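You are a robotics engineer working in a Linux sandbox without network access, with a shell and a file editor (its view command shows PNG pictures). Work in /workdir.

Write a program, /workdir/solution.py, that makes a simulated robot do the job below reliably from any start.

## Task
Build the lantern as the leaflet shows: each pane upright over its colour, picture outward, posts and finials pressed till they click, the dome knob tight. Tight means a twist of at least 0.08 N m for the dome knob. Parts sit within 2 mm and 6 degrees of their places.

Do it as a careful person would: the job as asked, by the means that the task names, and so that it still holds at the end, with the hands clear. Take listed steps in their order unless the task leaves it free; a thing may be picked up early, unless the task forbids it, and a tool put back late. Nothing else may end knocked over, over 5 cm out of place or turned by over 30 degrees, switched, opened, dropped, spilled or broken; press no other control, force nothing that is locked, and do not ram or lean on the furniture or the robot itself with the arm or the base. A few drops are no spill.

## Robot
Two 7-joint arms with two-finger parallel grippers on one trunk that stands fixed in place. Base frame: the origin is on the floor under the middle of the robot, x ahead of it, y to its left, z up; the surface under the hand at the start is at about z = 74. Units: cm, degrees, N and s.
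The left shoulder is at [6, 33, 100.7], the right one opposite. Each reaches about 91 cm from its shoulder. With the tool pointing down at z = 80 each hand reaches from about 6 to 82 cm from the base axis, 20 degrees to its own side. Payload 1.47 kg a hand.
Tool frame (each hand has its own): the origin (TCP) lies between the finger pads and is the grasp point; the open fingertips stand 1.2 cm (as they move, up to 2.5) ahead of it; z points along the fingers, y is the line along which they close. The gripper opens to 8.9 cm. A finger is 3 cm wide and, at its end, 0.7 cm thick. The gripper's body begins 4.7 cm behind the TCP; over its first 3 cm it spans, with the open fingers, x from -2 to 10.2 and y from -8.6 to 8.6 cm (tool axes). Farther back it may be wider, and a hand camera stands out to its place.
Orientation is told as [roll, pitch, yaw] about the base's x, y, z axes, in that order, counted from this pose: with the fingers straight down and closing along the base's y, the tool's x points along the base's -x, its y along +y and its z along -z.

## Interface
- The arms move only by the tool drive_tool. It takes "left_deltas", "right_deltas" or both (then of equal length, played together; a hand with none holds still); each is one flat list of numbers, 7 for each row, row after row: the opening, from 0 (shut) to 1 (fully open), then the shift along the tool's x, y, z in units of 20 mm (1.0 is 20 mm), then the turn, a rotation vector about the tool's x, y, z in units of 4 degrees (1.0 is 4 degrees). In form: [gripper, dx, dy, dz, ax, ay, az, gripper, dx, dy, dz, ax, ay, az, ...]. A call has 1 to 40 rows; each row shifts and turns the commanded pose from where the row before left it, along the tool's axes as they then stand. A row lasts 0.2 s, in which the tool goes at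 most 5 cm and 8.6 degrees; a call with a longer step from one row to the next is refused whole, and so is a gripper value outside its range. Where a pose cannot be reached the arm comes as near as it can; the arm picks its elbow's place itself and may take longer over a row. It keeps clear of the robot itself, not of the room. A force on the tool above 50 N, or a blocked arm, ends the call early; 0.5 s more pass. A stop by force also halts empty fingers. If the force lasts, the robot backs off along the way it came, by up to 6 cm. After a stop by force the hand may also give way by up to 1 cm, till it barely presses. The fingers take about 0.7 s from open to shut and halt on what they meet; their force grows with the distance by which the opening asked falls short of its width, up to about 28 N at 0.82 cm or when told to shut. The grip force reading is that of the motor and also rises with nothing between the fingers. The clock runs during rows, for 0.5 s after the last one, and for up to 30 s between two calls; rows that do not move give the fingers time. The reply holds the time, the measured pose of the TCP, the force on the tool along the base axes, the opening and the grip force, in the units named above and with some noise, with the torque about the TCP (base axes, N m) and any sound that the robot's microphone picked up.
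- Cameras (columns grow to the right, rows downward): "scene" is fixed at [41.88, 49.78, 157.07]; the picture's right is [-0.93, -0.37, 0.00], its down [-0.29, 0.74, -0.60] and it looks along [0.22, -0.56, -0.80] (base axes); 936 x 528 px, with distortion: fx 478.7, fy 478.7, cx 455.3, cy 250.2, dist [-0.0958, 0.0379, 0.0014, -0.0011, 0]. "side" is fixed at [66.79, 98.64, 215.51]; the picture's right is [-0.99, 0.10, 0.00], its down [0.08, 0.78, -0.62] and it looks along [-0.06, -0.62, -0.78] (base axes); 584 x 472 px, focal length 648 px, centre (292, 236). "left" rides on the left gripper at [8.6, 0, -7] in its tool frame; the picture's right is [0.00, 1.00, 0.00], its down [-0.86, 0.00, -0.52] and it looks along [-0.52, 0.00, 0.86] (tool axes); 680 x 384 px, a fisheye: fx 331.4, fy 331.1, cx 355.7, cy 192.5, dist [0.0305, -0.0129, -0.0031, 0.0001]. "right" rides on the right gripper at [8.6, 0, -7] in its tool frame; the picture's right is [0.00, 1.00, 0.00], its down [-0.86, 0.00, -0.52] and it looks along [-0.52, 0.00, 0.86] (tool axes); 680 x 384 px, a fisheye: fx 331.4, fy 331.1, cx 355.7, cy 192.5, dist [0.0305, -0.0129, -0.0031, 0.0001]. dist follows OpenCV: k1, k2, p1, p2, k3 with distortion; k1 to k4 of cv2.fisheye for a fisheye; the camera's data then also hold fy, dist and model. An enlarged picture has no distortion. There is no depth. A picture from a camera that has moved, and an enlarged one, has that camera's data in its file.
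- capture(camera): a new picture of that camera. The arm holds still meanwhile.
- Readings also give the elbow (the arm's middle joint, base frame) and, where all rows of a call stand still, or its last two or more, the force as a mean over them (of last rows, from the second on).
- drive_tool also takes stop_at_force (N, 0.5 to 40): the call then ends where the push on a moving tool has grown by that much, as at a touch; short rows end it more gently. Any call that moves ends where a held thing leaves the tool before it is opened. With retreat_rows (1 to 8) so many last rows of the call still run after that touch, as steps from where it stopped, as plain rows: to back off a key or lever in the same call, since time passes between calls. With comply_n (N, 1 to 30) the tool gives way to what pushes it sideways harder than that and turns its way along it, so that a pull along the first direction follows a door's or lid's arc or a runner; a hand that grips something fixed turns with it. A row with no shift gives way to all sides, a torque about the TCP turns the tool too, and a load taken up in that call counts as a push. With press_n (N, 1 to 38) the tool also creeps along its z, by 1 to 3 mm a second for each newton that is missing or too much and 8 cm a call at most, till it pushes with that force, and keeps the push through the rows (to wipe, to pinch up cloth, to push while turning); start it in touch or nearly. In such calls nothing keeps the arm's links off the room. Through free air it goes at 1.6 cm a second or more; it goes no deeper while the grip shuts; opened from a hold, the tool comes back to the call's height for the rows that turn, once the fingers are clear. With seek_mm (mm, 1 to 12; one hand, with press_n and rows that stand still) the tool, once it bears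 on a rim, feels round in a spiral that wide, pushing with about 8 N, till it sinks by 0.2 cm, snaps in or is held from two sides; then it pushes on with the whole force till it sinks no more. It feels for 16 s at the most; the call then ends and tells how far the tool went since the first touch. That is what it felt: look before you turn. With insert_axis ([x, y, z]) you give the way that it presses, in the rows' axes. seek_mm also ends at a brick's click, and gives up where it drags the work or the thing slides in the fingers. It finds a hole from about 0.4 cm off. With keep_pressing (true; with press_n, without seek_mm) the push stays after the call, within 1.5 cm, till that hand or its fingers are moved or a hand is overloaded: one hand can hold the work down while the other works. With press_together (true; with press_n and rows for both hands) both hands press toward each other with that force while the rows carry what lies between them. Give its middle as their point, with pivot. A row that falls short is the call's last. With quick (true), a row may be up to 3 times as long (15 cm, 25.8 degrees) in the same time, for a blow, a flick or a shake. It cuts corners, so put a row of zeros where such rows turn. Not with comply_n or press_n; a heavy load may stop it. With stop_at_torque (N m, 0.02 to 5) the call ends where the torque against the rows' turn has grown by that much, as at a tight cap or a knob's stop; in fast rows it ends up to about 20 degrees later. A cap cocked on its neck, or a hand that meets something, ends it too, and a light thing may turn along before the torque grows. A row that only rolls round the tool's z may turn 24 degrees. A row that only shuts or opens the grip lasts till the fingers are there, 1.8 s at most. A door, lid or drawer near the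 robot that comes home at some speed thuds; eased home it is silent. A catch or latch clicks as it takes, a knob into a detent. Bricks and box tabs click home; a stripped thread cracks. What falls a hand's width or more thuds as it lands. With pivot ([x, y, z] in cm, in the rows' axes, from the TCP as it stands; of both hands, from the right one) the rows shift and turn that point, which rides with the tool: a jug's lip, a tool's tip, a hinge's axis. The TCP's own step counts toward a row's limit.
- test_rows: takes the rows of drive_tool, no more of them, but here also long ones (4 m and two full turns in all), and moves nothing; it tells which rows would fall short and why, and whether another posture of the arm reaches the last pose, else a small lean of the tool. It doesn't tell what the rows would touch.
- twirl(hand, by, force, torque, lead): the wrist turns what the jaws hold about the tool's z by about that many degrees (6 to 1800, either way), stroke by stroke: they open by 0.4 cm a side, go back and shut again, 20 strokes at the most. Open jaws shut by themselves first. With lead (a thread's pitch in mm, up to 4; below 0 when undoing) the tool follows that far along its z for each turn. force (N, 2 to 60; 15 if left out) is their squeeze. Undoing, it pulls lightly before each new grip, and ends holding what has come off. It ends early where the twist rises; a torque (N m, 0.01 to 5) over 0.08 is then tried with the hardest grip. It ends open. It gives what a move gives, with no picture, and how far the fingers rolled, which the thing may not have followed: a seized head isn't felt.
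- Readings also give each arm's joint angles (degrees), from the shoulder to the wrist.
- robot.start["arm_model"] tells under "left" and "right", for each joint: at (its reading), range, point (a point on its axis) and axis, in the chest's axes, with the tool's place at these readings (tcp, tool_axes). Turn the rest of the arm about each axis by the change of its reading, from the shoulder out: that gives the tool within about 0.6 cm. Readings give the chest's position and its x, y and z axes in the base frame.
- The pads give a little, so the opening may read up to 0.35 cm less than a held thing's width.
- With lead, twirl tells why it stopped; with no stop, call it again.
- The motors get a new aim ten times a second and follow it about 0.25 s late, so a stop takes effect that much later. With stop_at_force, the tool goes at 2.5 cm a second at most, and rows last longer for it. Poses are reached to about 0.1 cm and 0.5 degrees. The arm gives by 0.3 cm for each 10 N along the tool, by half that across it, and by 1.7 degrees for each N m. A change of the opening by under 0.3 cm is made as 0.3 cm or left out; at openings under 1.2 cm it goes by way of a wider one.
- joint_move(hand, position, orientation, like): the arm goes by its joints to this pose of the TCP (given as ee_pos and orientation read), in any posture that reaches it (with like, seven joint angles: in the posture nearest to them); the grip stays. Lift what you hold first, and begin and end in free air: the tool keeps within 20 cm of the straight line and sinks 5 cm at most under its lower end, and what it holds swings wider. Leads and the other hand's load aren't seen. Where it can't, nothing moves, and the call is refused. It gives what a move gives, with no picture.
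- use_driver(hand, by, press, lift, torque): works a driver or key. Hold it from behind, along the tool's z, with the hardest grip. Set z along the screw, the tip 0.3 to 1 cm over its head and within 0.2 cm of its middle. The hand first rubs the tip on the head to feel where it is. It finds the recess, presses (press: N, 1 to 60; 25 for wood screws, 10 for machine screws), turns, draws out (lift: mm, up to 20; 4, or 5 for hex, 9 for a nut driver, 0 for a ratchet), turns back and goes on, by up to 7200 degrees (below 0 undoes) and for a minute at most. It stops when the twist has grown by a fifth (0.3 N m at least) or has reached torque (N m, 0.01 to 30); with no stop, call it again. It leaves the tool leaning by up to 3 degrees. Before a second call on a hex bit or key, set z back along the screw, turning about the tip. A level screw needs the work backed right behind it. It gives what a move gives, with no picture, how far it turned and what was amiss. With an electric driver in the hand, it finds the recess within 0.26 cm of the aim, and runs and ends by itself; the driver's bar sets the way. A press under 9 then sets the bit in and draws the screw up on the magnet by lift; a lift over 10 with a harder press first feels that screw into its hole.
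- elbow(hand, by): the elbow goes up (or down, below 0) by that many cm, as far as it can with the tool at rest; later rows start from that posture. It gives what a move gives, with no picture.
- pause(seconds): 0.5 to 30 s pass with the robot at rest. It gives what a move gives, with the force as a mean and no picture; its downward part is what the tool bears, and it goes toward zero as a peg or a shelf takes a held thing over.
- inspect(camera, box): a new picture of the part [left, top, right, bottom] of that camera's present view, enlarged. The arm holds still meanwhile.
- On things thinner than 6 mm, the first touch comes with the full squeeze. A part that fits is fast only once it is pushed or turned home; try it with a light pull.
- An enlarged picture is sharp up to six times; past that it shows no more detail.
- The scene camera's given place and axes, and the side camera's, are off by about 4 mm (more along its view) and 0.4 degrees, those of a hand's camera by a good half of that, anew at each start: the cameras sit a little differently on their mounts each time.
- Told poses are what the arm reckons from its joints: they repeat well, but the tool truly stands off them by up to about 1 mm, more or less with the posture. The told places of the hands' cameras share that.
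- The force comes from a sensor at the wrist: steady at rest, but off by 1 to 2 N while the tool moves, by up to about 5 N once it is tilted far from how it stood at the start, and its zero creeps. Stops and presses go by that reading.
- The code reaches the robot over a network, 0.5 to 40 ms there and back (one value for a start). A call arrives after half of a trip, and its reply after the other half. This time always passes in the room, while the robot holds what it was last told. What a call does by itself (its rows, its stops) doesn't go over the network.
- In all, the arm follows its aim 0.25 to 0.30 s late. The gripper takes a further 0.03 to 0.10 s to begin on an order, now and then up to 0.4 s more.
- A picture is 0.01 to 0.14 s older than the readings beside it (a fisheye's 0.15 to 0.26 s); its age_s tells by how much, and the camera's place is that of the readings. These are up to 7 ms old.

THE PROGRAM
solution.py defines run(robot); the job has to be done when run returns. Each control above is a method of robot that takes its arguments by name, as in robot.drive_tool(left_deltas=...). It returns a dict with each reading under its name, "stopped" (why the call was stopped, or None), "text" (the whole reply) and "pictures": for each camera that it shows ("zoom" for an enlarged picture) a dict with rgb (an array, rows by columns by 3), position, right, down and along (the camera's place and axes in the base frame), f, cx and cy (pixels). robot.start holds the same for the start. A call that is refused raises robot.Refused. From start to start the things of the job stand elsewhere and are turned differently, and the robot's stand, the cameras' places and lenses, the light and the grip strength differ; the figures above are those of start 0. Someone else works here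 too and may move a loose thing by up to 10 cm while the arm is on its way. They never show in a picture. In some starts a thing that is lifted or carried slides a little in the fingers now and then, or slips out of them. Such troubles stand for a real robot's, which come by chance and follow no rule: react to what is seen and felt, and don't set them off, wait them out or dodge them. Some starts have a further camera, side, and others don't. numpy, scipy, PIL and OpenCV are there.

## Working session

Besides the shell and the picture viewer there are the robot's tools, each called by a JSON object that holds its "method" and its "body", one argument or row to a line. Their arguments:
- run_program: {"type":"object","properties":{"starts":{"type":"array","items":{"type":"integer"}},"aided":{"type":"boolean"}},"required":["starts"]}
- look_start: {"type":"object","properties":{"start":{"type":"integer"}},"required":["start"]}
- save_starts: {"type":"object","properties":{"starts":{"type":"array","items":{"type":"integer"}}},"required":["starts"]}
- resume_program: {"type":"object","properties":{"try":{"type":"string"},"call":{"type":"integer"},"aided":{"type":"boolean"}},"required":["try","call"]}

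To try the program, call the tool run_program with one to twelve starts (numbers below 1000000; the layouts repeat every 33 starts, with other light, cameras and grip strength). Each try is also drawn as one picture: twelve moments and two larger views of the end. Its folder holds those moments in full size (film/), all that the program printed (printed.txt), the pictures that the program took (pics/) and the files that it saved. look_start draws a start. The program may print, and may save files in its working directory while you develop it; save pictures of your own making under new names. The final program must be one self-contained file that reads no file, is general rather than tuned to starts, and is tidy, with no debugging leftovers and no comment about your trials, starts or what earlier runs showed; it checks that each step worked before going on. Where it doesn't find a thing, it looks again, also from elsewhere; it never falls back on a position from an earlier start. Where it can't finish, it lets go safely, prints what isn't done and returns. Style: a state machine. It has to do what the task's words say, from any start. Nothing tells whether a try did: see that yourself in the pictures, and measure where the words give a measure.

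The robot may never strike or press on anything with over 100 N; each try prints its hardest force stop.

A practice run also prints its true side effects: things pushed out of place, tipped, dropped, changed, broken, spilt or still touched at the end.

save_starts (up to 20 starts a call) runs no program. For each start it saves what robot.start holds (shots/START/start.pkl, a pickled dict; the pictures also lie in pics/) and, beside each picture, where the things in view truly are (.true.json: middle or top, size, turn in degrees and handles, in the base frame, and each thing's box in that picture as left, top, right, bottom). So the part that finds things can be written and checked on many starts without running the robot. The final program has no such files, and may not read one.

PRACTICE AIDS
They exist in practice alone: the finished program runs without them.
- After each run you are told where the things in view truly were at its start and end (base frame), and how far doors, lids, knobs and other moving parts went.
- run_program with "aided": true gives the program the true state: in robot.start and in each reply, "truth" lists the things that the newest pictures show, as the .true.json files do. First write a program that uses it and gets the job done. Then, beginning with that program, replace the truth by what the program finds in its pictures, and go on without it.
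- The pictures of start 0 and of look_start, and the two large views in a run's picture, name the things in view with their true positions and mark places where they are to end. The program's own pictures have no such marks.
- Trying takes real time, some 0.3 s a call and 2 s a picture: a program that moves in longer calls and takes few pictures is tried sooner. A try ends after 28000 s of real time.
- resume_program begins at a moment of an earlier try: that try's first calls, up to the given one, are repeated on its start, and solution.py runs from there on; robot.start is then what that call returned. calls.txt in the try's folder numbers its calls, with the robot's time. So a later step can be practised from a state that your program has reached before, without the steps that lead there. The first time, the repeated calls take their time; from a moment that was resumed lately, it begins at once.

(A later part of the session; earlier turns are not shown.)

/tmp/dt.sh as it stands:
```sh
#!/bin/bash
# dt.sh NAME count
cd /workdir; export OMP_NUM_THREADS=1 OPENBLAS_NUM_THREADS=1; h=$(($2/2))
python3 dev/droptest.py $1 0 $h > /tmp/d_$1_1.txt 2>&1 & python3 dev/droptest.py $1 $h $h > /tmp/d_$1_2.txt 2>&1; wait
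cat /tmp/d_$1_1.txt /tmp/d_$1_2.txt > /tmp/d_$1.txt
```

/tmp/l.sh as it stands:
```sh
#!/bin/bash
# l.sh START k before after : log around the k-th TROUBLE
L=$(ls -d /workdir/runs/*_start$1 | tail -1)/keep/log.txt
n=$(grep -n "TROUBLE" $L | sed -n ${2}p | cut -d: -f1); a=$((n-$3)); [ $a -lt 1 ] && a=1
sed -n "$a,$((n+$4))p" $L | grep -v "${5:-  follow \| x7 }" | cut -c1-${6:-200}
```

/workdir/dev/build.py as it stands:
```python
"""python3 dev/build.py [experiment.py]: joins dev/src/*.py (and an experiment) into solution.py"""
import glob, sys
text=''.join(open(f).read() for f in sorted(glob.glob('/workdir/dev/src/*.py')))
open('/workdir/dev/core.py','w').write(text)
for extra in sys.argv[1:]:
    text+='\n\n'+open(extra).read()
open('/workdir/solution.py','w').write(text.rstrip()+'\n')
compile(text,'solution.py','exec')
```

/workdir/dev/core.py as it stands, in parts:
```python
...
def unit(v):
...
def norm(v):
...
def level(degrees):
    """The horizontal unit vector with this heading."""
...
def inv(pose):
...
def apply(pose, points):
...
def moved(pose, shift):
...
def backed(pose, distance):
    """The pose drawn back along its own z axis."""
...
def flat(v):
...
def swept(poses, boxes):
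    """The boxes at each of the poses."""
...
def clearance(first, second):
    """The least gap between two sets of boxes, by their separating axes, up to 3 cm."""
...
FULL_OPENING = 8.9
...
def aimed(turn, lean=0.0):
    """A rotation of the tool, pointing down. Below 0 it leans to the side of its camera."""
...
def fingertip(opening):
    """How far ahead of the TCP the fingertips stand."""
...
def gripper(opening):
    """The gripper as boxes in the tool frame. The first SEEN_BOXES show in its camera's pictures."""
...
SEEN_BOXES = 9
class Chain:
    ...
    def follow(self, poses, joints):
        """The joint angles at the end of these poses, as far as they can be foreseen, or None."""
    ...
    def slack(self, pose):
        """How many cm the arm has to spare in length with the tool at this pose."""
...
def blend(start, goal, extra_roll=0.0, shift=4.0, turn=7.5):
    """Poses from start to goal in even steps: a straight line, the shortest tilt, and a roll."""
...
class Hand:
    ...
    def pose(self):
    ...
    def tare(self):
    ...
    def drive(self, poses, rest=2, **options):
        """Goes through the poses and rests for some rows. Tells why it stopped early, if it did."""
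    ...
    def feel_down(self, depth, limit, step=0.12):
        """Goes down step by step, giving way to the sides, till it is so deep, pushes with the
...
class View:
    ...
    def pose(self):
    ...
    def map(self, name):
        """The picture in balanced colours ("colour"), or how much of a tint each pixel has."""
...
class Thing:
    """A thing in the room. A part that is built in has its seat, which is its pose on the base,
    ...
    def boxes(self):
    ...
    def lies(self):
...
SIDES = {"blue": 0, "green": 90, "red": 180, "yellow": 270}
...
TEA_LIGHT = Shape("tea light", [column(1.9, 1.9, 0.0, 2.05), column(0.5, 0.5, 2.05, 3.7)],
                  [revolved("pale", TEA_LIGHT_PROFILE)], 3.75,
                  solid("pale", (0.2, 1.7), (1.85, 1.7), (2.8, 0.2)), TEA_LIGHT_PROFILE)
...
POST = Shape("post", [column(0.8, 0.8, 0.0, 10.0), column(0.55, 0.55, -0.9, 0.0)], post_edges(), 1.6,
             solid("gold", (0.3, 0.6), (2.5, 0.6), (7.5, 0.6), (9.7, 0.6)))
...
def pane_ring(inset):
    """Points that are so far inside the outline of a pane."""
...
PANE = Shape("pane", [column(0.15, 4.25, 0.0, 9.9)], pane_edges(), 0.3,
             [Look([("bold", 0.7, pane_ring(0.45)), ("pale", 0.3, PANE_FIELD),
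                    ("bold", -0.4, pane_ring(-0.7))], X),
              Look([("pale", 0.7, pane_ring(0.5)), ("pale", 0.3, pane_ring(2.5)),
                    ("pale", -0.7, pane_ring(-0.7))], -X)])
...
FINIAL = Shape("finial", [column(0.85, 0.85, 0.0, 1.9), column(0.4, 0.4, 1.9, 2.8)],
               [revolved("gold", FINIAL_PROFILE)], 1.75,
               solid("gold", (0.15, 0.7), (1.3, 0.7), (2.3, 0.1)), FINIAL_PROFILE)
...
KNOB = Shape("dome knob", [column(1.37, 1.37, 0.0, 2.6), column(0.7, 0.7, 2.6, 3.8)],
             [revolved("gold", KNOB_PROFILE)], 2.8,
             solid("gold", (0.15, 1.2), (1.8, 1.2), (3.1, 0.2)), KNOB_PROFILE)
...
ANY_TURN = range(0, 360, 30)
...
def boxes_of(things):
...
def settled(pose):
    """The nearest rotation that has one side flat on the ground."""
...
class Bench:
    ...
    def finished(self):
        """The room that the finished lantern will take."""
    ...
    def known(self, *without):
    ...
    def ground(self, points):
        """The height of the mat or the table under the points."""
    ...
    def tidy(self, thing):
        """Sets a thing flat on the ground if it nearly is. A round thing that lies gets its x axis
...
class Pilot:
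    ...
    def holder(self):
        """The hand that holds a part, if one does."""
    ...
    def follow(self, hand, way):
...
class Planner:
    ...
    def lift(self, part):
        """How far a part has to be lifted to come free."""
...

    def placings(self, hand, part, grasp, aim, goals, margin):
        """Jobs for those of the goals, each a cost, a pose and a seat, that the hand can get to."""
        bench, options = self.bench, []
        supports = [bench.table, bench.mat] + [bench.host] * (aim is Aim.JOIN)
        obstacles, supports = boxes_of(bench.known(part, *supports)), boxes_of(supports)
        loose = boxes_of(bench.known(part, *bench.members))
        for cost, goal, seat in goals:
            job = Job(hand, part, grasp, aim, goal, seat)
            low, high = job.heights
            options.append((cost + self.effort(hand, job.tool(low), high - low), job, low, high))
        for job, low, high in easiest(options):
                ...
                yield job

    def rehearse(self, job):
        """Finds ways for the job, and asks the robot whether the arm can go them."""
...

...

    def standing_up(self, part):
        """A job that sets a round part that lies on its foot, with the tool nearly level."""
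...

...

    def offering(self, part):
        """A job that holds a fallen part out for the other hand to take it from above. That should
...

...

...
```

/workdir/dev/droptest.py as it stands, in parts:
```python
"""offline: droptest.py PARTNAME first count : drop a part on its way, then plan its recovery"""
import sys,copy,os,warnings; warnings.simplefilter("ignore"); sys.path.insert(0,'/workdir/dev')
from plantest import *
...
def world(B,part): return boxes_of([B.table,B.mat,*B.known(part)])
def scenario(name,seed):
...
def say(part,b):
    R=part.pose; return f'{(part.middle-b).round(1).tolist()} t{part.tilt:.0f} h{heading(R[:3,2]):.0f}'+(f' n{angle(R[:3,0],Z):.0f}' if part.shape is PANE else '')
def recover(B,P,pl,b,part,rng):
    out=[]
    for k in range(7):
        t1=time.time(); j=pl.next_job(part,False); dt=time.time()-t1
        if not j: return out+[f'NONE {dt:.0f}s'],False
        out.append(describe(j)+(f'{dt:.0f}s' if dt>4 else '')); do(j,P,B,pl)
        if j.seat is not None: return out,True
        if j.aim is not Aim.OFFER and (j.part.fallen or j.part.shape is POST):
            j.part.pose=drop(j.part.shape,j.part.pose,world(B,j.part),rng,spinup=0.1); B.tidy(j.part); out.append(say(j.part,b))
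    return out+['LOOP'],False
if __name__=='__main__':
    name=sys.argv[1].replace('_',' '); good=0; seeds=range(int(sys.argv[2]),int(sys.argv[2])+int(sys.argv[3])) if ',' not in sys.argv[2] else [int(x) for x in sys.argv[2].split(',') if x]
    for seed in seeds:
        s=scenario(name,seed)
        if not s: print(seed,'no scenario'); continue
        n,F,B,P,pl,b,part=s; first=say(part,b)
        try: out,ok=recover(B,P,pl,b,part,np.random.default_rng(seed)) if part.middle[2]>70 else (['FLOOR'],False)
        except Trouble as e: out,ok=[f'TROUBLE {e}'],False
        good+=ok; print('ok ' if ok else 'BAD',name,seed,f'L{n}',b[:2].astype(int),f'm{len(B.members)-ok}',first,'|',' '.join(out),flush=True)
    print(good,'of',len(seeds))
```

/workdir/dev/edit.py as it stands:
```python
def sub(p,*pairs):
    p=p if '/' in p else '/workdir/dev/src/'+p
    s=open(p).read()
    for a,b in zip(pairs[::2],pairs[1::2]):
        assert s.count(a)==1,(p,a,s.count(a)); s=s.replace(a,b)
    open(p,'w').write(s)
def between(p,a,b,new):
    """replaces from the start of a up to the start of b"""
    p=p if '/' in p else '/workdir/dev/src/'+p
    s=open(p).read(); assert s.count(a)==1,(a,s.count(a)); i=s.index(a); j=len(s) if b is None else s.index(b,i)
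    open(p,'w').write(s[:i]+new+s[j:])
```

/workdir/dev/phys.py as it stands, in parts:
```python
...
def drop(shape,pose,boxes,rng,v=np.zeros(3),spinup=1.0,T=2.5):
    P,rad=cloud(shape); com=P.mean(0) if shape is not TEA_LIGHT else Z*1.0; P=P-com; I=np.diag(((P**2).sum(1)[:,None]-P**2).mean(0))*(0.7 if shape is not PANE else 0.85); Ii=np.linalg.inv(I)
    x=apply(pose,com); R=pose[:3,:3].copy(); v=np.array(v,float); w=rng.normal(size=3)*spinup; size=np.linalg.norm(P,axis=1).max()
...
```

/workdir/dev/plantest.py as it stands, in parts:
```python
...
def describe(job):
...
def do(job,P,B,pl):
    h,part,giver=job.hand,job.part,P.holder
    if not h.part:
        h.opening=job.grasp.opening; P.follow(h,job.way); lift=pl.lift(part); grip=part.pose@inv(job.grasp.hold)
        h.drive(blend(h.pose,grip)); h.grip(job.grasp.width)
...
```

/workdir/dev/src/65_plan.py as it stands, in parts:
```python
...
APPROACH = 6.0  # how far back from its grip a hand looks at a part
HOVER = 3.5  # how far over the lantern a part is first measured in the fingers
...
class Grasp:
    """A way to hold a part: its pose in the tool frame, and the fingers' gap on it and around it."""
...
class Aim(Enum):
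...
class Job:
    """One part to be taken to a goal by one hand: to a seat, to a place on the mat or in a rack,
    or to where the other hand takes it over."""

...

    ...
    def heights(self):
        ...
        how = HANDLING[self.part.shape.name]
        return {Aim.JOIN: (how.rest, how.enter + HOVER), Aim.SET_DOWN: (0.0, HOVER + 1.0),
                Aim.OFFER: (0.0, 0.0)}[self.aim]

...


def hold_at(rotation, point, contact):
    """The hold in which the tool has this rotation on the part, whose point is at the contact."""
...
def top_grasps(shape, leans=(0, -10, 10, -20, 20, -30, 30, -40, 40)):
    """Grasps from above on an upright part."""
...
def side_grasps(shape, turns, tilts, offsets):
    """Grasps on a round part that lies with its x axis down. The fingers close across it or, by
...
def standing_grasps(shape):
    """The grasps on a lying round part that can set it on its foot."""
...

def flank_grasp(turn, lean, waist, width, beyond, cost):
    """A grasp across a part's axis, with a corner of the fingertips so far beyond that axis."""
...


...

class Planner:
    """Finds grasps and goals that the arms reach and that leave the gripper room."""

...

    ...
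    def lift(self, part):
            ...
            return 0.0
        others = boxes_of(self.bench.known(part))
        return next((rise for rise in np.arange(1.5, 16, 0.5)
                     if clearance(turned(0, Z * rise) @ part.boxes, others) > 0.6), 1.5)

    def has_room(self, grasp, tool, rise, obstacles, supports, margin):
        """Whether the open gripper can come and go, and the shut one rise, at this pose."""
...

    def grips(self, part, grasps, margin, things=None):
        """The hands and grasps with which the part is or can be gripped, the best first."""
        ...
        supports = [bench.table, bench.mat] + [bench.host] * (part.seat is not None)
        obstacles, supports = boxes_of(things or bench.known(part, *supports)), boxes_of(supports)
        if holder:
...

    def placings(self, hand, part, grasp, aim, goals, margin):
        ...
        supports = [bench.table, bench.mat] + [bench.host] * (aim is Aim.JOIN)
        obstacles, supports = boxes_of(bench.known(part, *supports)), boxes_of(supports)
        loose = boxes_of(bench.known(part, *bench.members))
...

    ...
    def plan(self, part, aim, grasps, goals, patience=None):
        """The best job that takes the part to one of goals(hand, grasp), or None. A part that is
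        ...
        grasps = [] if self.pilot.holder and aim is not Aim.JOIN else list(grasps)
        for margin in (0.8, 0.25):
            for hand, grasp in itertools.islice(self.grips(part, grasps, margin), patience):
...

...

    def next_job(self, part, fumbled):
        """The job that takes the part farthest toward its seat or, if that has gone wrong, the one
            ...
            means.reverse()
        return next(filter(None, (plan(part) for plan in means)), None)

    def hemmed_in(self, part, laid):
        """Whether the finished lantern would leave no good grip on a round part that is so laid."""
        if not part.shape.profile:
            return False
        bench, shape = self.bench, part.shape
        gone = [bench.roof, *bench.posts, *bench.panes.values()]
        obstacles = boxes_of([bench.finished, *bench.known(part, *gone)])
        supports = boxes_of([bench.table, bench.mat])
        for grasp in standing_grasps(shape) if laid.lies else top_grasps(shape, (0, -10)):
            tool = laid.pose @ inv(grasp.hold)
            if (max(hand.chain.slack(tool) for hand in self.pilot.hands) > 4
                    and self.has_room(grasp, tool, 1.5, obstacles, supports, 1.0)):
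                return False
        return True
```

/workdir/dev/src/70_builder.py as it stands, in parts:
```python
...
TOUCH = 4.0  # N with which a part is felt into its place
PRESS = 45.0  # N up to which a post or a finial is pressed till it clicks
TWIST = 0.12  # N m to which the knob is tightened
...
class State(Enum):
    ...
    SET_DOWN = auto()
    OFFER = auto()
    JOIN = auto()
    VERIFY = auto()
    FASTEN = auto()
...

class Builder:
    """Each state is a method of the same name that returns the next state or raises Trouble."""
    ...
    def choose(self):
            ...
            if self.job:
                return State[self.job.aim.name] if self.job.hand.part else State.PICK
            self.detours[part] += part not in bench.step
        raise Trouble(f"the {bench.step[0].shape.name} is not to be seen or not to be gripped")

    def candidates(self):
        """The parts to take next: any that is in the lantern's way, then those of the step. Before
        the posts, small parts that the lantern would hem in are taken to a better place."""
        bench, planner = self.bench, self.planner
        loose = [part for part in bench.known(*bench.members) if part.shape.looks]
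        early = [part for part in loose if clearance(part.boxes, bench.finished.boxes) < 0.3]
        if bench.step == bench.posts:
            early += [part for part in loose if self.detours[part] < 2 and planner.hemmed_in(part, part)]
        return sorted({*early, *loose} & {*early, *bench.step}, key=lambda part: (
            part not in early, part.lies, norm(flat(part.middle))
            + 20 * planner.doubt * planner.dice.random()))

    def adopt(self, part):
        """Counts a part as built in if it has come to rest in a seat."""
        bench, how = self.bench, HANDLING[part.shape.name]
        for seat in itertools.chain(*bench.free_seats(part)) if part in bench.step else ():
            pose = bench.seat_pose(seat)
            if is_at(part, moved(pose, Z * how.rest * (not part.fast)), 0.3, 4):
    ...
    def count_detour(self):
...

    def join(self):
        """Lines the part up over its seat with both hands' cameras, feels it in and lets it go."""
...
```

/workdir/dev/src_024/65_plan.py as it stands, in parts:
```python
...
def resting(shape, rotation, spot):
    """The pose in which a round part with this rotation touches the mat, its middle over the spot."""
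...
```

View /workdir/view/a.png

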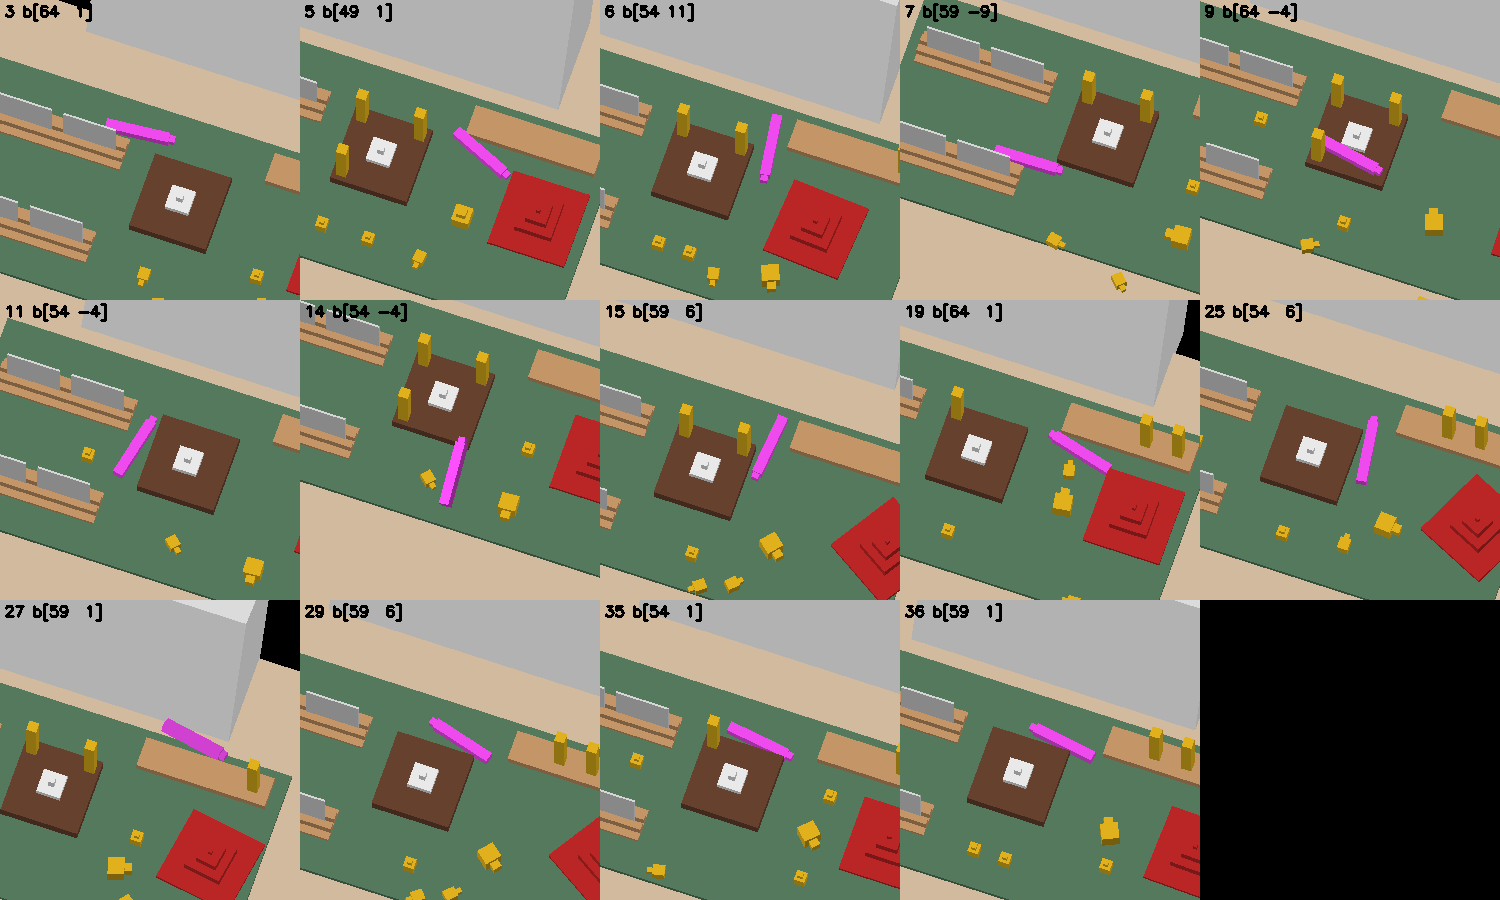

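```bash
cd /workdir && python3 - <<'E'
import sys; sys.path.insert(0,'dev')
from edit import *
sub('dev/phys.py','com=P.mean(0) if shape is not TEA_LIGHT else Z*1.0','com={TEA_LIGHT:Z*1.0,FINIAL:Z*1.0,KNOB:Z*1.35}.get(shape,P.mean(0))')
between('65_plan.py','def flank_grasp(','class Planner:','''def flank_grasp(turn, lean, waist, width, beyond, play, cost):
    """A grasp across a part's axis, with a corner of the fingertips so far beyond that axis."""
    cos, sin, _ = level(lean).round(6)
    depth = (beyond - 0.8 * abs(cos)) / abs(sin)
    contact = (0.7 * np.sign(cos * sin), 0, fingertip(width) - depth)
    return Grasp(hold_at(aimed(turn, lean), Z * waist, contact), width, width + play, cost,
                 beyond < 0.1)


def fallen_post_grasps():
    for turn, side, lean, waist, beyond, play in itertools.product(
            SIDES.values(), (1, -1), range(50, 131, 20), (9.2, 8.0, 6.5, 4.5, 2.5, 0.9),
            (0.65, 0.35), (1.6, 0.8)):
        cost = 5.9 + 0.02 * abs(lean - 70) + 0.3 * abs(8.0 - waist) - 2 * beyond - play
        yield flank_grasp(turn, side * lean, waist, POST.width, beyond, play, cost)


def fallen_pane_grasps():
    """Grasps from edge to edge, and by the faces from any side."""
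    for turn, lean, waist, beyond in itertools.product(
            (0, 180), (90, -90, 65, -65, 115, -115), np.linspace(1.5, 8.4, 5), (0.9, 0.45, 0.05)):
        if abs(lean) == 90 or beyond > 0.1:
            cost = 3.9 + 0.3 * abs(waist - 4.95) + 0.02 * abs(abs(lean) - 90) - beyond
            yield flank_grasp(turn, lean, waist, 8.5, beyond, FULL_OPENING - 8.5, cost)
    for turn, lean, inset in itertools.product((90, 270), range(0, 360, 20), (3.2, 1.6)):
        for point in pane_ring(inset)[::2]:
            hold = hold_at(aimed(turn, lean), point, Z * fingertip(PANE.width))
            if clearance(hold @ PANE.boxes, gripper(PANE.width)[SEEN_BOXES - 1:]) > 1.2:
                yield Grasp(hold, PANE.width, PANE.width + 1.6, 4.2 - 0.7 * inset)


@functools.cache
def grasps_on(shape, fallen):
    """The ways to grip a part that is upright or one that is not."""
    if shape.profile and fallen:
        tilts = [(-10, 0), (10, 0), *((0, slant) for slant in range(-60, 61, 15))]
        return list(side_grasps(shape, range(0, 360, 15), tilts, (0.0, -1.0, 1.0)))
    more = {POST: fallen_post_grasps, PANE: fallen_pane_grasps}.get(shape)
    return [*top_grasps(shape), *(more() if more and fallen else ())]


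def grasps_of(part):
    """The ways to grip a part as it stands or lies, but not from below."""
    grasps = grasps_on(part.shape, part.lies if part.shape.profile else part.fallen)
    return [grasp for grasp in grasps if part.pose[2, :3] @ grasp.hold[2, :3] < 0.1]


def dragging_grasps(part):
    """Ways to set the shut fingertips on a part that lies."""
    body = part.boxes[0]
    up, *sides = sorted(body[:3, :3].T, key=lambda half: -abs(unit(half)[2]))
    for shares in itertools.product(*((0, -0.6, 0.6) if norm(half) > 3 else (0,) for half in sides)):
        point = part.middle + up * np.sign(up[2]) + np.dot(shares, sides)
        for turn, lean in itertools.product(ANY_TURN, (0, -15, 15, -30, 30)):
            hold = hold_at(aimed(turn, lean), point, (-np.sign(lean) * 1.4, 0, fingertip(0.0)))
            yield Grasp(hold @ part.pose, 0.0, 0.0, 0.05 * abs(lean) + 2 * norm(shares))


''')
sub('65_plan.py','''    OFFER = auto()
''','''    OFFER = auto()
    DRAG = auto()
''','''    or to where the other hand takes it over."""''','''    to where the other hand takes it over, or along the mat into the open."""''',
'''        return {Aim.JOIN: (how.rest, how.enter + HOVER), Aim.SET_DOWN: (0.0, HOVER + 1.0),
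                Aim.OFFER: (0.0, 0.0)}[self.aim]''','''        return {Aim.JOIN: (how.rest, how.enter + HOVER),
                Aim.SET_DOWN: (0.0, HOVER + 1.0)}.get(self.aim, (0.0, 0.0))''',
'def grips(self, part, grasps, margin, things=None):','def grips(self, part, grasps, margin):',
'boxes_of(things or bench.known(part, *supports))','boxes_of(bench.known(part, *supports))',
'''    def next_job(self, part, fumbled):''','''    def dragging(self, part):
        """A job that slides a part that cannot be gripped along the ground, to where it has room."""
        def goals(hand, grasp):
            body = inv(grasp.hold) @ gripper(0.0)
            return [(cost, way[-1], None) for cost, way in ways
                    if clearance(swept(way, body), things) > 0.4]

        bench, shape, ways = self.bench, part.shape, []
        things = boxes_of(bench.known(part))
        obstacles = np.concatenate([things, bench.mat.boxes])
        contact = min(0.0, clearance(part.boxes, obstacles))
        inland = np.maximum(np.abs(part.middle - bench.mat.middle), (13, 30, 0))
        for turn, length in itertools.product(range(0, 360, 15), (3, 5, 8, 12)):
            way = blend(part.pose, moved(part.pose, length * level(turn)), shift=1.0)
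            spot = flat(apply(way[-1], shape.middle))
            laid = Thing(shape, resting(shape, settled(part.pose), spot + Z * bench.ground(spot)))
            bench.tidy(laid)
            if (clearance(swept(way, shape.boxes), obstacles) > contact - 0.12
                    and (np.abs(spot - bench.mat.middle) <= inland)[:2].all()):
                room = clearance(laid.boxes, things)
                ways.append((0.1 * length - room + 6 * (room < 0 or self.hemmed_in(part, laid)), way))
        return None if self.pilot.holder else self.plan(part, Aim.DRAG, dragging_grasps(part), goals)

    def next_job(self, part, fumbled):''',
'''        return next(filter(None, (plan(part) for plan in means)), None)''','''        return next(filter(None, (plan(part) for plan in (*means, self.dragging))), None)''')
between('65_plan.py','    def hemmed_in(self, part, laid):',None,'''    def hemmed_in(self, part, laid):
        """Whether there would be no good grip on a part that is so laid. A round part has to have
        one beside the finished lantern."""
        bench, shape = self.bench, part.shape
        things = bench.known(part)
        grasps = (grasp for grasp in grasps_on(shape, laid.fallen) if grasp.cost < 3.9)
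        if shape.profile:
            things = [bench.finished, *bench.known(part, bench.roof, *bench.posts, *bench.panes.values())]
            grasps = standing_grasps(shape) if laid.lies else top_grasps(shape, (0, -10))
        obstacles, supports = boxes_of(things), boxes_of([bench.table, bench.mat])
        tools = ((grasp, laid.pose @ inv(grasp.hold)) for grasp in grasps
                 if laid.pose[2, :3] @ grasp.hold[2, :3] < -0.7)
        return not any(max(hand.chain.slack(tool) for hand in self.pilot.hands) > 4
                       and self.has_room(grasp, tool, 1.5, obstacles, supports, 1.0)
                       for grasp, tool in tools)
''')
sub('70_builder.py','''    OFFER = auto()
''','''    OFFER = auto()
    DRAG = auto()
''','''                return State[self.job.aim.name] if self.job.hand.part else State.PICK
''','''                ready = self.job.hand.part or self.job.aim is Aim.DRAG
                return State[self.job.aim.name] if ready else State.PICK
''','''if self.detours[part] < 2 and planner.hemmed_in(part, part)]''','''if part.shape.profile and self.detours[part] < 2
                      and planner.hemmed_in(part, part)]''',
'''    def join(self):''','''    def drag(self):
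        """Sets the shut fingertips on the part and slides it along."""
        hand, part = self.job.hand, self.job.part
        hand.opening = 0.0
        self.pilot.follow(hand, self.job.way)
        tool = part.pose @ inv(self.job.grasp.hold)
        hand.drive(blend(hand.pose, moved(tool, Z * 1.2), shift=0.5), stop_at_force=8)
        hand.tare()
        hand.feel_down(3.5, 2.0, step=0.2)
        way = blend(hand.pose, moved(hand.pose, (self.job.goal - part.pose)[:3, 3]), shift=0.35)
        hand.drive(way, press_n=DRAG, insert_axis=(-tool[2, :3]).tolist(), stop_at_force=15)
        hand.drive(blend(hand.pose, backed(hand.pose, APPROACH), shift=1.2))
        part.pose = self.job.goal
        self.count_detour()
        return State.CHOOSE

    def join(self):''','''PRESS = 45.0''','''DRAG = 5.0  # N with which the fingertips bear on a part that they slide along
PRESS = 45.0''')
sub('dev/plantest.py','''    if not h.part:
        h.opening''','''    if job.aim is Aim.DRAG:
        h.opening=0.0; P.follow(h,job.way); h.drive(blend(h.pose,part.pose@inv(job.grasp.hold))); h.drive(blend(h.pose,job.tool(0))); h.drive(blend(h.pose,backed(h.pose,6))); part.pose=job.goal; return
    if not h.part:
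        h.opening''')
sub('dev/droptest.py',"j.part.fallen or j.part.shape is POST","j.part.fallen or j.part.shape is POST or j.aim is Aim.DRAG")
E
rm /tmp/drops/finial*; python3 dev/build.py; time timeout 550 /tmp/dt.sh pane 60; grep -c ^ok /tmp/d_pane.txt; grep "BAD\|D:" /tmp/d_pane.txt | cut -c1-250
```

```text
51
BAD pane 5 L22 [49  1] m9 [-2.5, 21.0, 0.5] t93 h165 n177 | NONE 333s
BAD pane 8 L23 [64 -9] m7 [11.8, -2.2, 0.2] t90 h175 n0 | D:pane:R[30°/-90>30°/-90 c1.5] [11.8, -5.2, 0.2] t90 h175 n0 D:pane:R[30°/-90>30°/-90 c1.5] [11.8, -2.2, 0.2] t90 h175 n0 D:pane:R[30°/-90>30°/-90 c1.5] [11.8, -5.2, 0.2] t90 h175 n0 D:pane:R[
BAD pane 9 L13 [64 -4] m9 [-14.0, 5.8, 1.0] t93 h89 n10 | D:pane:L[0°/-150>0°/-150 c0.0] [-12.0, 3.7, 0.2] t90 h88 n0 NONE 4s
ok  pane 13 L29 [64 -4] m9 [9.4, -13.2, 1.6] t90 h180 n0 | D:pane:R[30°/-0>30°/-0 c2.7] [1.4, -13.2, 0.2] t90 h-180 n0 O:pane:R[0°/0>90°/-90 c3.9] J:pane:L[20°/180>20°/180 c2.4]
BAD pane 18 L29 [64 -4] m7 [-2.7, 10.0, 1.1] t90 h-1 n166 | NONE 3s
ok  pane 19 L19 [64  1] m7 [-9.1, 3.6, 2.1] t90 h-68 n29 | D:pane:L[0°/-150>0°/-150 c1.7]6s [-13.0, 10.6, 1.8] t90 h-68 n24 D:pane:L[0°/-90>0°/-90 c1.2] [-15.1, 12.8, 1.5] t84 h-70 n18 O:pane:R[18°/-70>90°/90 c3.9] J:pane:L[20°/0>20°/90 c2.4]
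BAD pane 30 L3 [54  1] m6 [3.1, 10.1, 1.8] t90 h0 n156 | NONE 21s
BAD pane 35 L3 [54  1] m7 [11.1, -0.1, 0.9] t78 h-143 n14 | NONE 52s
BAD pane 40 L18 [49 -4] m8 [-1.5, -1.1, 5.0] t127 h-131 n143 | NONE 5s
BAD pane 49 L1 [64  6] m7 [-8.4, 11.5, 1.8] t90 h87 n24 | D:pane:L[15°/0>15°/0 c0.8] [-7.6, 14.4, 1.6] t90 h87 n20 D:pane:L[15°/0>15°/0 c0.8] [-6.9, 11.5, 1.4] t90 h87 n18 NONE 43s
BAD pane 53 L24 [59 -4] m6 [-2.6, 13.1, 0.2] t90 h1 n0 | NONE 86s
real	6m57.810s
user	11m5.172s
sys	0m18.641s
```

```bash
cd /workdir && cat > dev/why.py <<'E'
import sys; sys.path.insert(0,'/workdir/dev')
from droptest import *
name=sys.argv[1].replace('_',' ')
C=collections.Counter()
def count(n):
    f=getattr(Planner,n)
    def g(*a,**k):
        if n=='rehearse': r=f(*a,**k); C[n]+=1; return r
        return (C.update([n]) or x for x in f(*a,**k))
    setattr(Planner,n,g)
for n in('grips','placings','rehearse'): count(n)
for n in('joining','standing_up','offering','moving','dragging'):
    def w(n=n,f=getattr(Planner,n)):
        def g(s,p):
            C.clear(); t=time.time(); r=f(s,p)
            if C or time.time()-t>1: print('   ',n,bool(r),dict(C),f'{time.time()-t:.1f}s',flush=True)
            return r
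        setattr(Planner,n,g)
    w()
for seed in map(int,sys.argv[2:]):
    n,F,B,P,pl,b,part=scenario(name,seed); print(seed,b,say(part,b),'lift',pl.lift(part)); print(*recover(B,P,pl,b,part,np.random.default_rng(seed))[0])
E
export OMP_NUM_THREADS=1; timeout 200 python3 dev/why.py pane 18 30 35 40 9 > /tmp/a.txt & timeout 200 python3 dev/why.py pane 53 5 > /tmp/b.txt; wait; cut -c1-200 /tmp/a.txt /tmp/b.txt; python3 dev/showdrop.py pane 5 8 9 18 30 35 40 49 53
```

```text
18 [64.  -4.  74.8] [-2.7, 10.0, 1.1] t90 h-1 n166 lift 10.5
    dragging False {'grips': 216} 1.5s
NONE 4s
30 [54.   1.  74.8] [3.1, 10.1, 1.8] t90 h0 n156 lift 9.0
    dragging False {'grips': 70, 'placings': 104, 'rehearse': 104} 16.8s
NONE 18s
35 [54.   1.  74.8] [11.1, -0.1, 0.9] t78 h-143 n14 lift 1.5
    dragging False {'grips': 291, 'placings': 392, 'rehearse': 392} 49.9s
NONE 52s
40 [49.  -4.  74.8] [-1.5, -1.1, 5.0] t127 h-131 n143 lift 11.0
    offering False {} 1.2s
    dragging False {'grips': 112} 1.8s
NONE 4s
9 [64.  -4.  74.8] [-14.0, 5.8, 1.0] t93 h89 n10 lift 3.0
    offering False {} 1.0s
    dragging True {'grips': 3, 'placings': 1, 'rehearse': 1} 0.3s
    offering False {} 1.3s
    dragging False {'grips': 874} 1.9s
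D:pane:L[0°/-150>0°/-150 c0.0] [-12.0, 3.7, 0.2] t90 h88 n0 NONE 5s
53 [59.  -4.  74.8] [-2.6, 13.1, 0.2] t90 h1 n0 lift 1.5
    offering False {} 1.2s
    dragging False {'grips': 416, 'placings': 562, 'rehearse': 562} 80.5s
NONE 83s
5 [49.   1.  74.8] [-2.5, 21.0, 0.5] t93 h165 n177 lift 2.5
    offering False {} 1.3s
```

View /workdir/view/a.png

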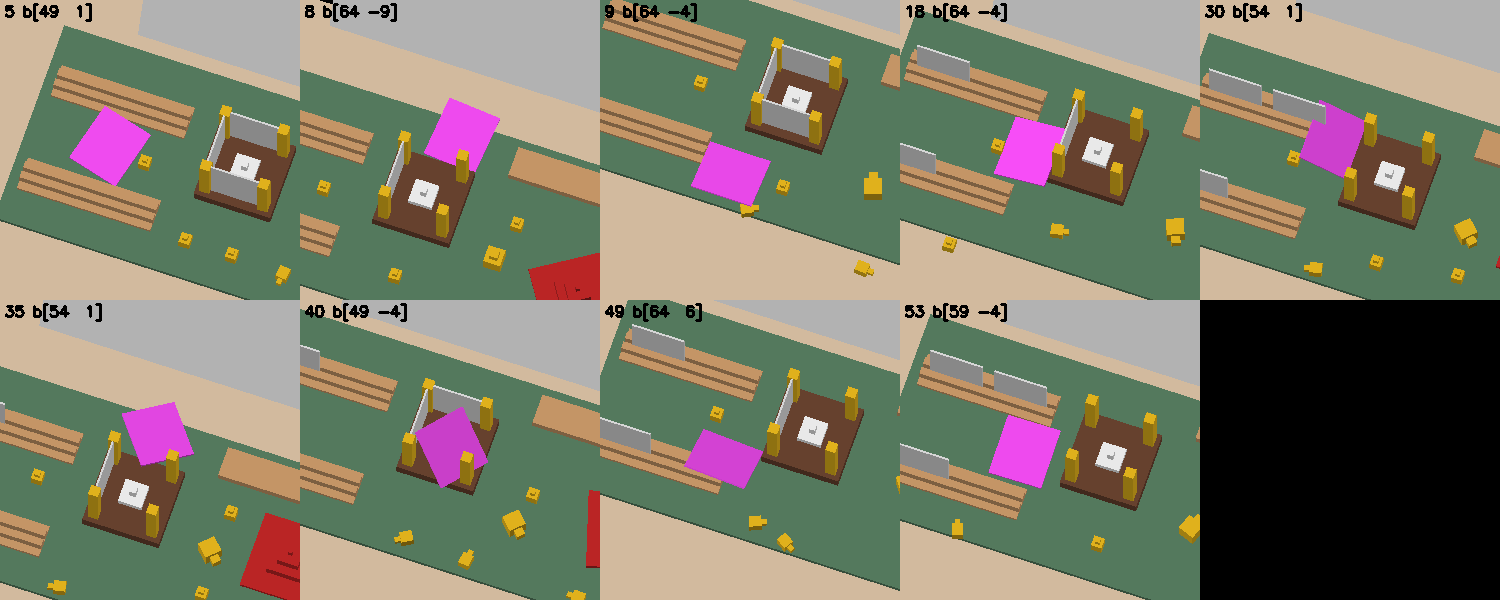

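```bash
cd /workdir && python3 - <<'E'
import sys; sys.path.insert(0,'dev')
from edit import *
sub('65_plan.py','''        if abs(lean) == 90 or beyond > 0.1:
            cost = 3.9 + 0.3 * abs(waist - 4.95) + 0.02 * abs(abs(lean) - 90) - beyond
            yield flank_grasp(turn, lean, waist, 8.5, beyond, FULL_OPENING - 8.5, cost)
''','''        cost = 3.9 + 0.3 * abs(waist - 4.95) + 0.01 * abs(abs(lean) - 90) / beyond - beyond
        yield flank_grasp(turn, lean, waist, 8.5, beyond, FULL_OPENING - 8.5, cost)
''','''                                  self.bench.known(part))
            for way, _ in itertools.islice(onward, 3):''','''                                  self.bench.known(part))
            for way, _ in [([], joints)] if job.aim is Aim.DRAG else itertools.islice(onward, 3):''',
'''                room = clearance(laid.boxes, things)
                ways.append((0.1 * length - room + 6 * (room < 0 or self.hemmed_in(part, laid)), way))
        return None if self.pilot.holder else self.plan(part, Aim.DRAG, dragging_grasps(part), goals)
''','''                room = clearance(laid.boxes, things)
                cramped = room < 0 or self.hemmed_in(part, laid)
                if self.doubt or not cramped:
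                    ways.append((0.1 * length - room + 6 * cramped + 0.1 * spot[0], way))
        if self.pilot.holder or not ways:
            return None
        return self.plan(part, Aim.DRAG, dragging_grasps(part), goals, 100)
''')
between('70_builder.py','    def candidates(self):','    def adopt(self, part):','''    def candidates(self):
        """The parts to take next: any that is in the lantern's way, then those of the step, then
        those that are close to one of these. Before the posts, small parts that the lantern would
        hem in are taken to a better place."""
        bench, planner = self.bench, self.planner
        loose = [part for part in bench.known(*bench.members) if part.shape.looks]
        movable = [part for part in loose if self.detours[part] < 2]
        early = [part for part in loose if clearance(part.boxes, bench.finished.boxes) < 0.3]
        if bench.step == bench.posts:
            early += [part for part in movable if part.shape.profile and planner.hemmed_in(part, part)]
        wanted = sorted({*early, *loose} & {*early, *bench.step}, key=lambda part: (
            part not in early, part.lies, norm(flat(part.middle))
            + 20 * planner.doubt * planner.dice.random()))
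        gaps = {part: clearance(part.boxes, boxes_of(wanted)) for part in movable if part not in wanted}
        return wanted + sorted((part for part in gaps if gaps[part] < 2.9), key=gaps.get)

''')
between('dev/droptest.py','def recover(','if __name__','''def recover(B,P,pl,b,part,rng):
    out=[]; me=type('X',(),dict(bench=B,planner=pl,detours=collections.Counter())); fails=0
    for k in range(12):
        t1=time.time(); pl.doubt=0.5*fails; j=None
        for c in [P.holder.part] if P.holder else Builder.candidates(me):
            if c.shape is part.shape and c is not part and c in B.step: continue
            j=pl.next_job(c,False)
            if j: break
            me.detours[c]+=c not in B.step
        dt=time.time()-t1
        if not j:
            out.append(f'NONE {dt:.0f}s'); fails+=1
            if fails>3 or dt>60: return out,False
            continue
        out.append(describe(j)+(f'{dt:.0f}s' if dt>4 else '')); do(j,P,B,pl); me.detours[j.part]+=1
        if j.seat is not None: return out,True
        if j.aim is not Aim.OFFER and (j.part.fallen or j.part.shape is POST or j.aim is Aim.DRAG):
            j.part.pose=drop(j.part.shape,j.part.pose,world(B,j.part),rng,spinup=0.1); B.tidy(j.part); out.append(say(j.part,b))
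    return out+['LOOP'],False
''')
E
python3 dev/build.py; time timeout 570 /tmp/dt.sh pane 60; grep -c ^ok /tmp/d_pane.txt; grep "BAD\|D:\|S:" /tmp/d_pane.txt | sed 's/\[[0-9]*°[^]]*\]//g; s/ t[0-9]* h-\?[0-9]*//g' | cut -c1-250
```

```text
59
ok  pane 9 L13 [64 -4] m9 [-14.0, 5.8, 1.0] n10 | S:pane:R [0.5, -15.0, 0.2] n0 O:pane:R J:pane:L
ok  pane 12 L20 [54  6] m7 [1.5, 15.4, 2.7] n176 | S:pane:L [-13.5, -12.5, 0.2] n180 O:pane:R J:pane:L
ok  pane 13 L29 [64 -4] m9 [9.4, -13.2, 1.6] n0 | D:pane:R [1.4, -13.2, 0.2] n0 O:pane:R J:pane:L
ok  pane 18 L29 [64 -4] m7 [-2.7, 10.0, 1.1] n166 | S:fini:L S:fini:L D:pane:L [-2.7, 17.9, 0.2] n180 O:pane:L J:pane:R
ok  pane 19 L19 [64  1] m7 [-9.1, 3.6, 2.1] n29 | S:fini:L D:pane:L [-14.3, -1.8, 0.2] n0 O:pane:R J:pane:L
ok  pane 24 L12 [59  1] m7 [8.6, 13.9, 1.7] n164 | S:pane:L [-13.5, -5.1, 0.2] n180 O:pane:R J:pane:L
ok  pane 26 L28 [59 -4] m7 [-8.0, 11.8, 1.9] n163 | S:pane:L [-13.4, -7.4, 0.2] n180 O:pane:L J:pane:R
ok  pane 30 L3 [54  1] m6 [3.1, 10.1, 1.8] n156 | S:pane:L D:fini:L [-4.1, 19.1, 1.0] NONE 2s D:pane:L [0.1, 10.1, 1.7] n158 D:pane:L [-2.9, 10.5, 0.2] n180 D:pane:L [-2.9, 13.5, 0.2] n180 O:pane:R J:pane:L
ok  pane 31 L18 [49 -4] m9 [2.1, -2.8, 7.5] n114 | S:pane:R J:pane:R
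ok  pane 36 L12 [59  1] m6 [-6.0, 12.1, 1.5] n167 | S:pane:L [-13.5, -10.0, 0.2] n180 O:pane:R J:pane:L
ok  pane 40 L18 [49 -4] m8 [-1.5, -1.1, 5.0] n143 | S:pane:L J:pane:L
BAD pane 49 L1 [64  6] m7 [-8.4, 11.5, 1.8] n24 | S:fini:L NONE 3s D:pane:L [-8.4, 14.5, 1.8] n24 D:pane:L [-7.6, 11.6, 1.6] n20 D:pane:L [-3.5, 14.1, 0.2] n0 D:pane:L [-2.8, 17.0, 0.2] n0 D:pane:L [-2.8, 14.0, 0.2] n0 D:pane:L [-2.8, 17.0, 0.2] n0 D
ok  pane 53 L24 [59 -4] m6 [-2.6, 13.1, 0.2] n0 | S:pane:L O:pane:L4s J:pane:R
real	2m2.020s
user	3m23.152s
sys	0m0.483s
```

```bash
cd /workdir && python3 - <<'E'
import sys; sys.path.insert(0,'dev')
from edit import *
sub('65_plan.py','for margin in (0.8, 0.25):','for margin in (0.8, 0.25 / (1 + 2 * self.doubt)):')
E
python3 dev/build.py; cat > /tmp/ds.sh <<'E'
#!/bin/bash
echo $1 $(grep -c ^ok /tmp/d_$1.txt) of $(grep -c "^ok\|^BAD" /tmp/d_$1.txt); grep "${2:-BAD}" /tmp/d_$1.txt | sed 's/\[[0-9]*°[^]]*\]//g' | cut -c1-${3:-230}; grep -A8 Traceback /tmp/d_$1.txt
E
chmod +x /tmp/ds.sh; time timeout 280 /tmp/dt.sh post 60; /tmp/ds.sh post "BAD\|D:"; timeout 280 /tmp/dt.sh tea_light 24; /tmp/ds.sh tea_light "BAD\|D:"
```

```text
post 59 of 60
ok  post 3 L26 [64  1] m2 [9.0, 10.0, 0.8] t90 h95 | NONE 7s D:post:L6s [10.3, 14.8, 0.8] t90 h95 D:post:L6s [10.3, 19.8, 0.8] t90 h95 D:post:L6s [10.3, 22.8, 0.8] t90 h95 D:post:L5s [10.3, 27.8, 0.8] t90 h95 J:post:L
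ok  post 15 L30 [59  6] m4 [7.1, -8.1, 0.8] t90 h-5 | D:post:R7s [-4.5, -11.2, 0.8] t90 h-5 J:post:R
ok  post 25 L16 [54  6] m2 [3.2, -8.0, 0.8] t90 h-172 | D:post:L9s [-1.1, -10.5, 0.8] t90 h-172 J:post:L
BAD post 27 L0 [59  1] m4 [14.7, -17.8, 0.5] t93 h79 | NONE 3s D:post:R [14.7, -20.8, 0.5] t93 h79 D:post:R [14.7, -17.8, 0.5] t93 h78 D:post:R [14.7, -12.8, 0.5] t93 h79 D:post:R [14.7, -15.8, 0.5] t93 h79 D:post:R [14.7, -18.8, 
ok  post 35 L3 [54  1] m3 [7.6, -1.5, 0.8] t90 h82 | D:post:R8s [10.2, -3.0, 0.8] t90 h82 J:post:R
tea_light 24 of 24
ok  tea light 0 L28 [59 -4] m1 [-8.2, -5.2, 1.0] t0 h-124 | D:tea :R [-12.0, -8.9, 1.0] t0 h-101 J:tea :R
real	2m19.052s
user	3m41.443s
sys	0m0.278s
```

```bash
cd /workdir && time timeout 570 /tmp/dt.sh finial 50; cat /tmp/d_finial_?.txt > /tmp/d_finial.txt; /tmp/ds.sh finial "BAD\|D:\|NONE" 300
```

```text
finial 50 of 50
ok  finial 5 L22 [49  1] m14 [-5.9, -17.3, 0.8] t86 h132 | D:fini:R13s [-11.0, -16.1, 0.8] t86 h133 S:fini:R J:fini:R
ok  finial 28 L21 [59 -9] m14 [-5.9, -31.8, 2.2] t86 h134 | D:fini:R10s [-13.5, -29.3, 0.8] t86 h137 S:fini:R J:fini:R
ok  finial 38 L8 [49 -4] m12 [-9.1, -34.6, 2.4] t68 h119 | NONE 9s D:fini:R9s [-12.1, -34.1, 2.2] t86 h118 S:fini:R8s [0.4, -15.0, 0.9] t86 h-1 S:fini:R J:fini:R
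real	3m18.726s
user	4m58.476s
sys	0m0.327s
```

```bash
cd /workdir && (timeout 200 /tmp/dt.sh dome_knob 20; /tmp/ds.sh dome_knob "BAD\|D:\|NONE" 300; timeout 200 /tmp/dt.sh roof 24; /tmp/ds.sh roof "BAD\|D:\|NONE\|S:\|O:" 300); grep -n "DROP\|TROUBLE" runs/027_start410/keep/log.txt | cut -c1-120; /tmp/l.sh 410 3 16 2 '  follow \| x7 \|view\|test:' 150
```

```text
dome_knob 20 of 20
ok  dome knob 2 L27 [49 -4] m15 [-8.9, -22.3, 1.3] t0 h-15 | D:dome:R [-9.1, -17.6, 1.3] t0 h-83 J:dome:R
ok  dome knob 5 L22 [49  1] m15 [2.4, -23.5, 2.9] t125 h-34 | NONE 15s D:dome:R15s [6.0, -26.0, 1.3] t87 h-80 S:dome:R15s [-13.1, 0.1, 1.3] t87 h98 S:dome:R J:dome:L
ok  dome knob 18 L29 [64 -4] m15 [-3.6, -24.7, 2.9] t125 h-6 | D:dome:R8s [0.2, -22.9, 1.3] t87 h-7 S:dome:R12s [-9.2, -15.3, 1.3] t87 h-125 S:dome:R J:dome:R
ok  dome knob 19 L19 [64  1] m15 [0.6, -30.6, 2.9] t125 h-125 | NONE 15s D:dome:R15s [-0.5, -31.5, 2.7] t87 h-137 S:dome:R13s [-9.3, -14.0, 1.3] t87 h142 S:dome:R J:dome:R
roof 24 of 24
489: 647 1048.3 DROP finial row 28/31 [ 4.6  4.9 17.7]
490: 648 1049.9 !! TROUBLE the finial slipped out of the fingers
551: 695 1152.9 !! TROUBLE the fingers did not close well on the finial
612: 739 1249.9 !! TROUBLE the fingers did not close well on the finial
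674: 783 1342.0 !! TROUBLE the fingers did not close well on the finial
734: 831 1439.7 !! TROUBLE the fingers did not close well on the finial
 730 1228.7    fly left True 2s [ 59.6  18.3 101.8] lean 0 cam 90 [ 14.  16.   2.  89.  -1.  76. 106.] slack 10.4
 731 1228.7      guess finial n1 0.66 [59.6 14.4 88.5] t0
 731 1228.7      guess finial n4 0.67 [59.6 14.4 88.5] t0
 731 1228.7      guess finial n4 0.63 [59.6 14.4 88.4] t1
 731 1228.7      guess finial n4 0.22 [63.3  4.9 82.3] t113
 731 1228.7    found finial [59.56 14.43 88.46] tilt 0 heading 36 0.9s
 732 1228.7    plan joining finial True 1s
 732 1228.7 PICK [1329s] finial left JOIN [59.1 15.5 87.5] cost 0.0 lean 0 w 1.75
 734 1235.0    fit finial x1 support 0.77 [0.04 0.06 0.01] [ 0.2  0.4 -0.8]
 737 1246.0    grip 0.00 -> 2.11 [ 0.1  1.  -0.7]
 738 1247.5    grip 3.35 -> 3.33 [-0.  -0.1 -0.3]
 739 1249.9 !! TROUBLE the fingers did not close well on the finial
 739 1249.9 RECOVER [1346s]
 742 1252.7    SWING right [-13. -51.  13. 135.  32.  83. 119.] [ 33.9 -20.3 113.4]
```

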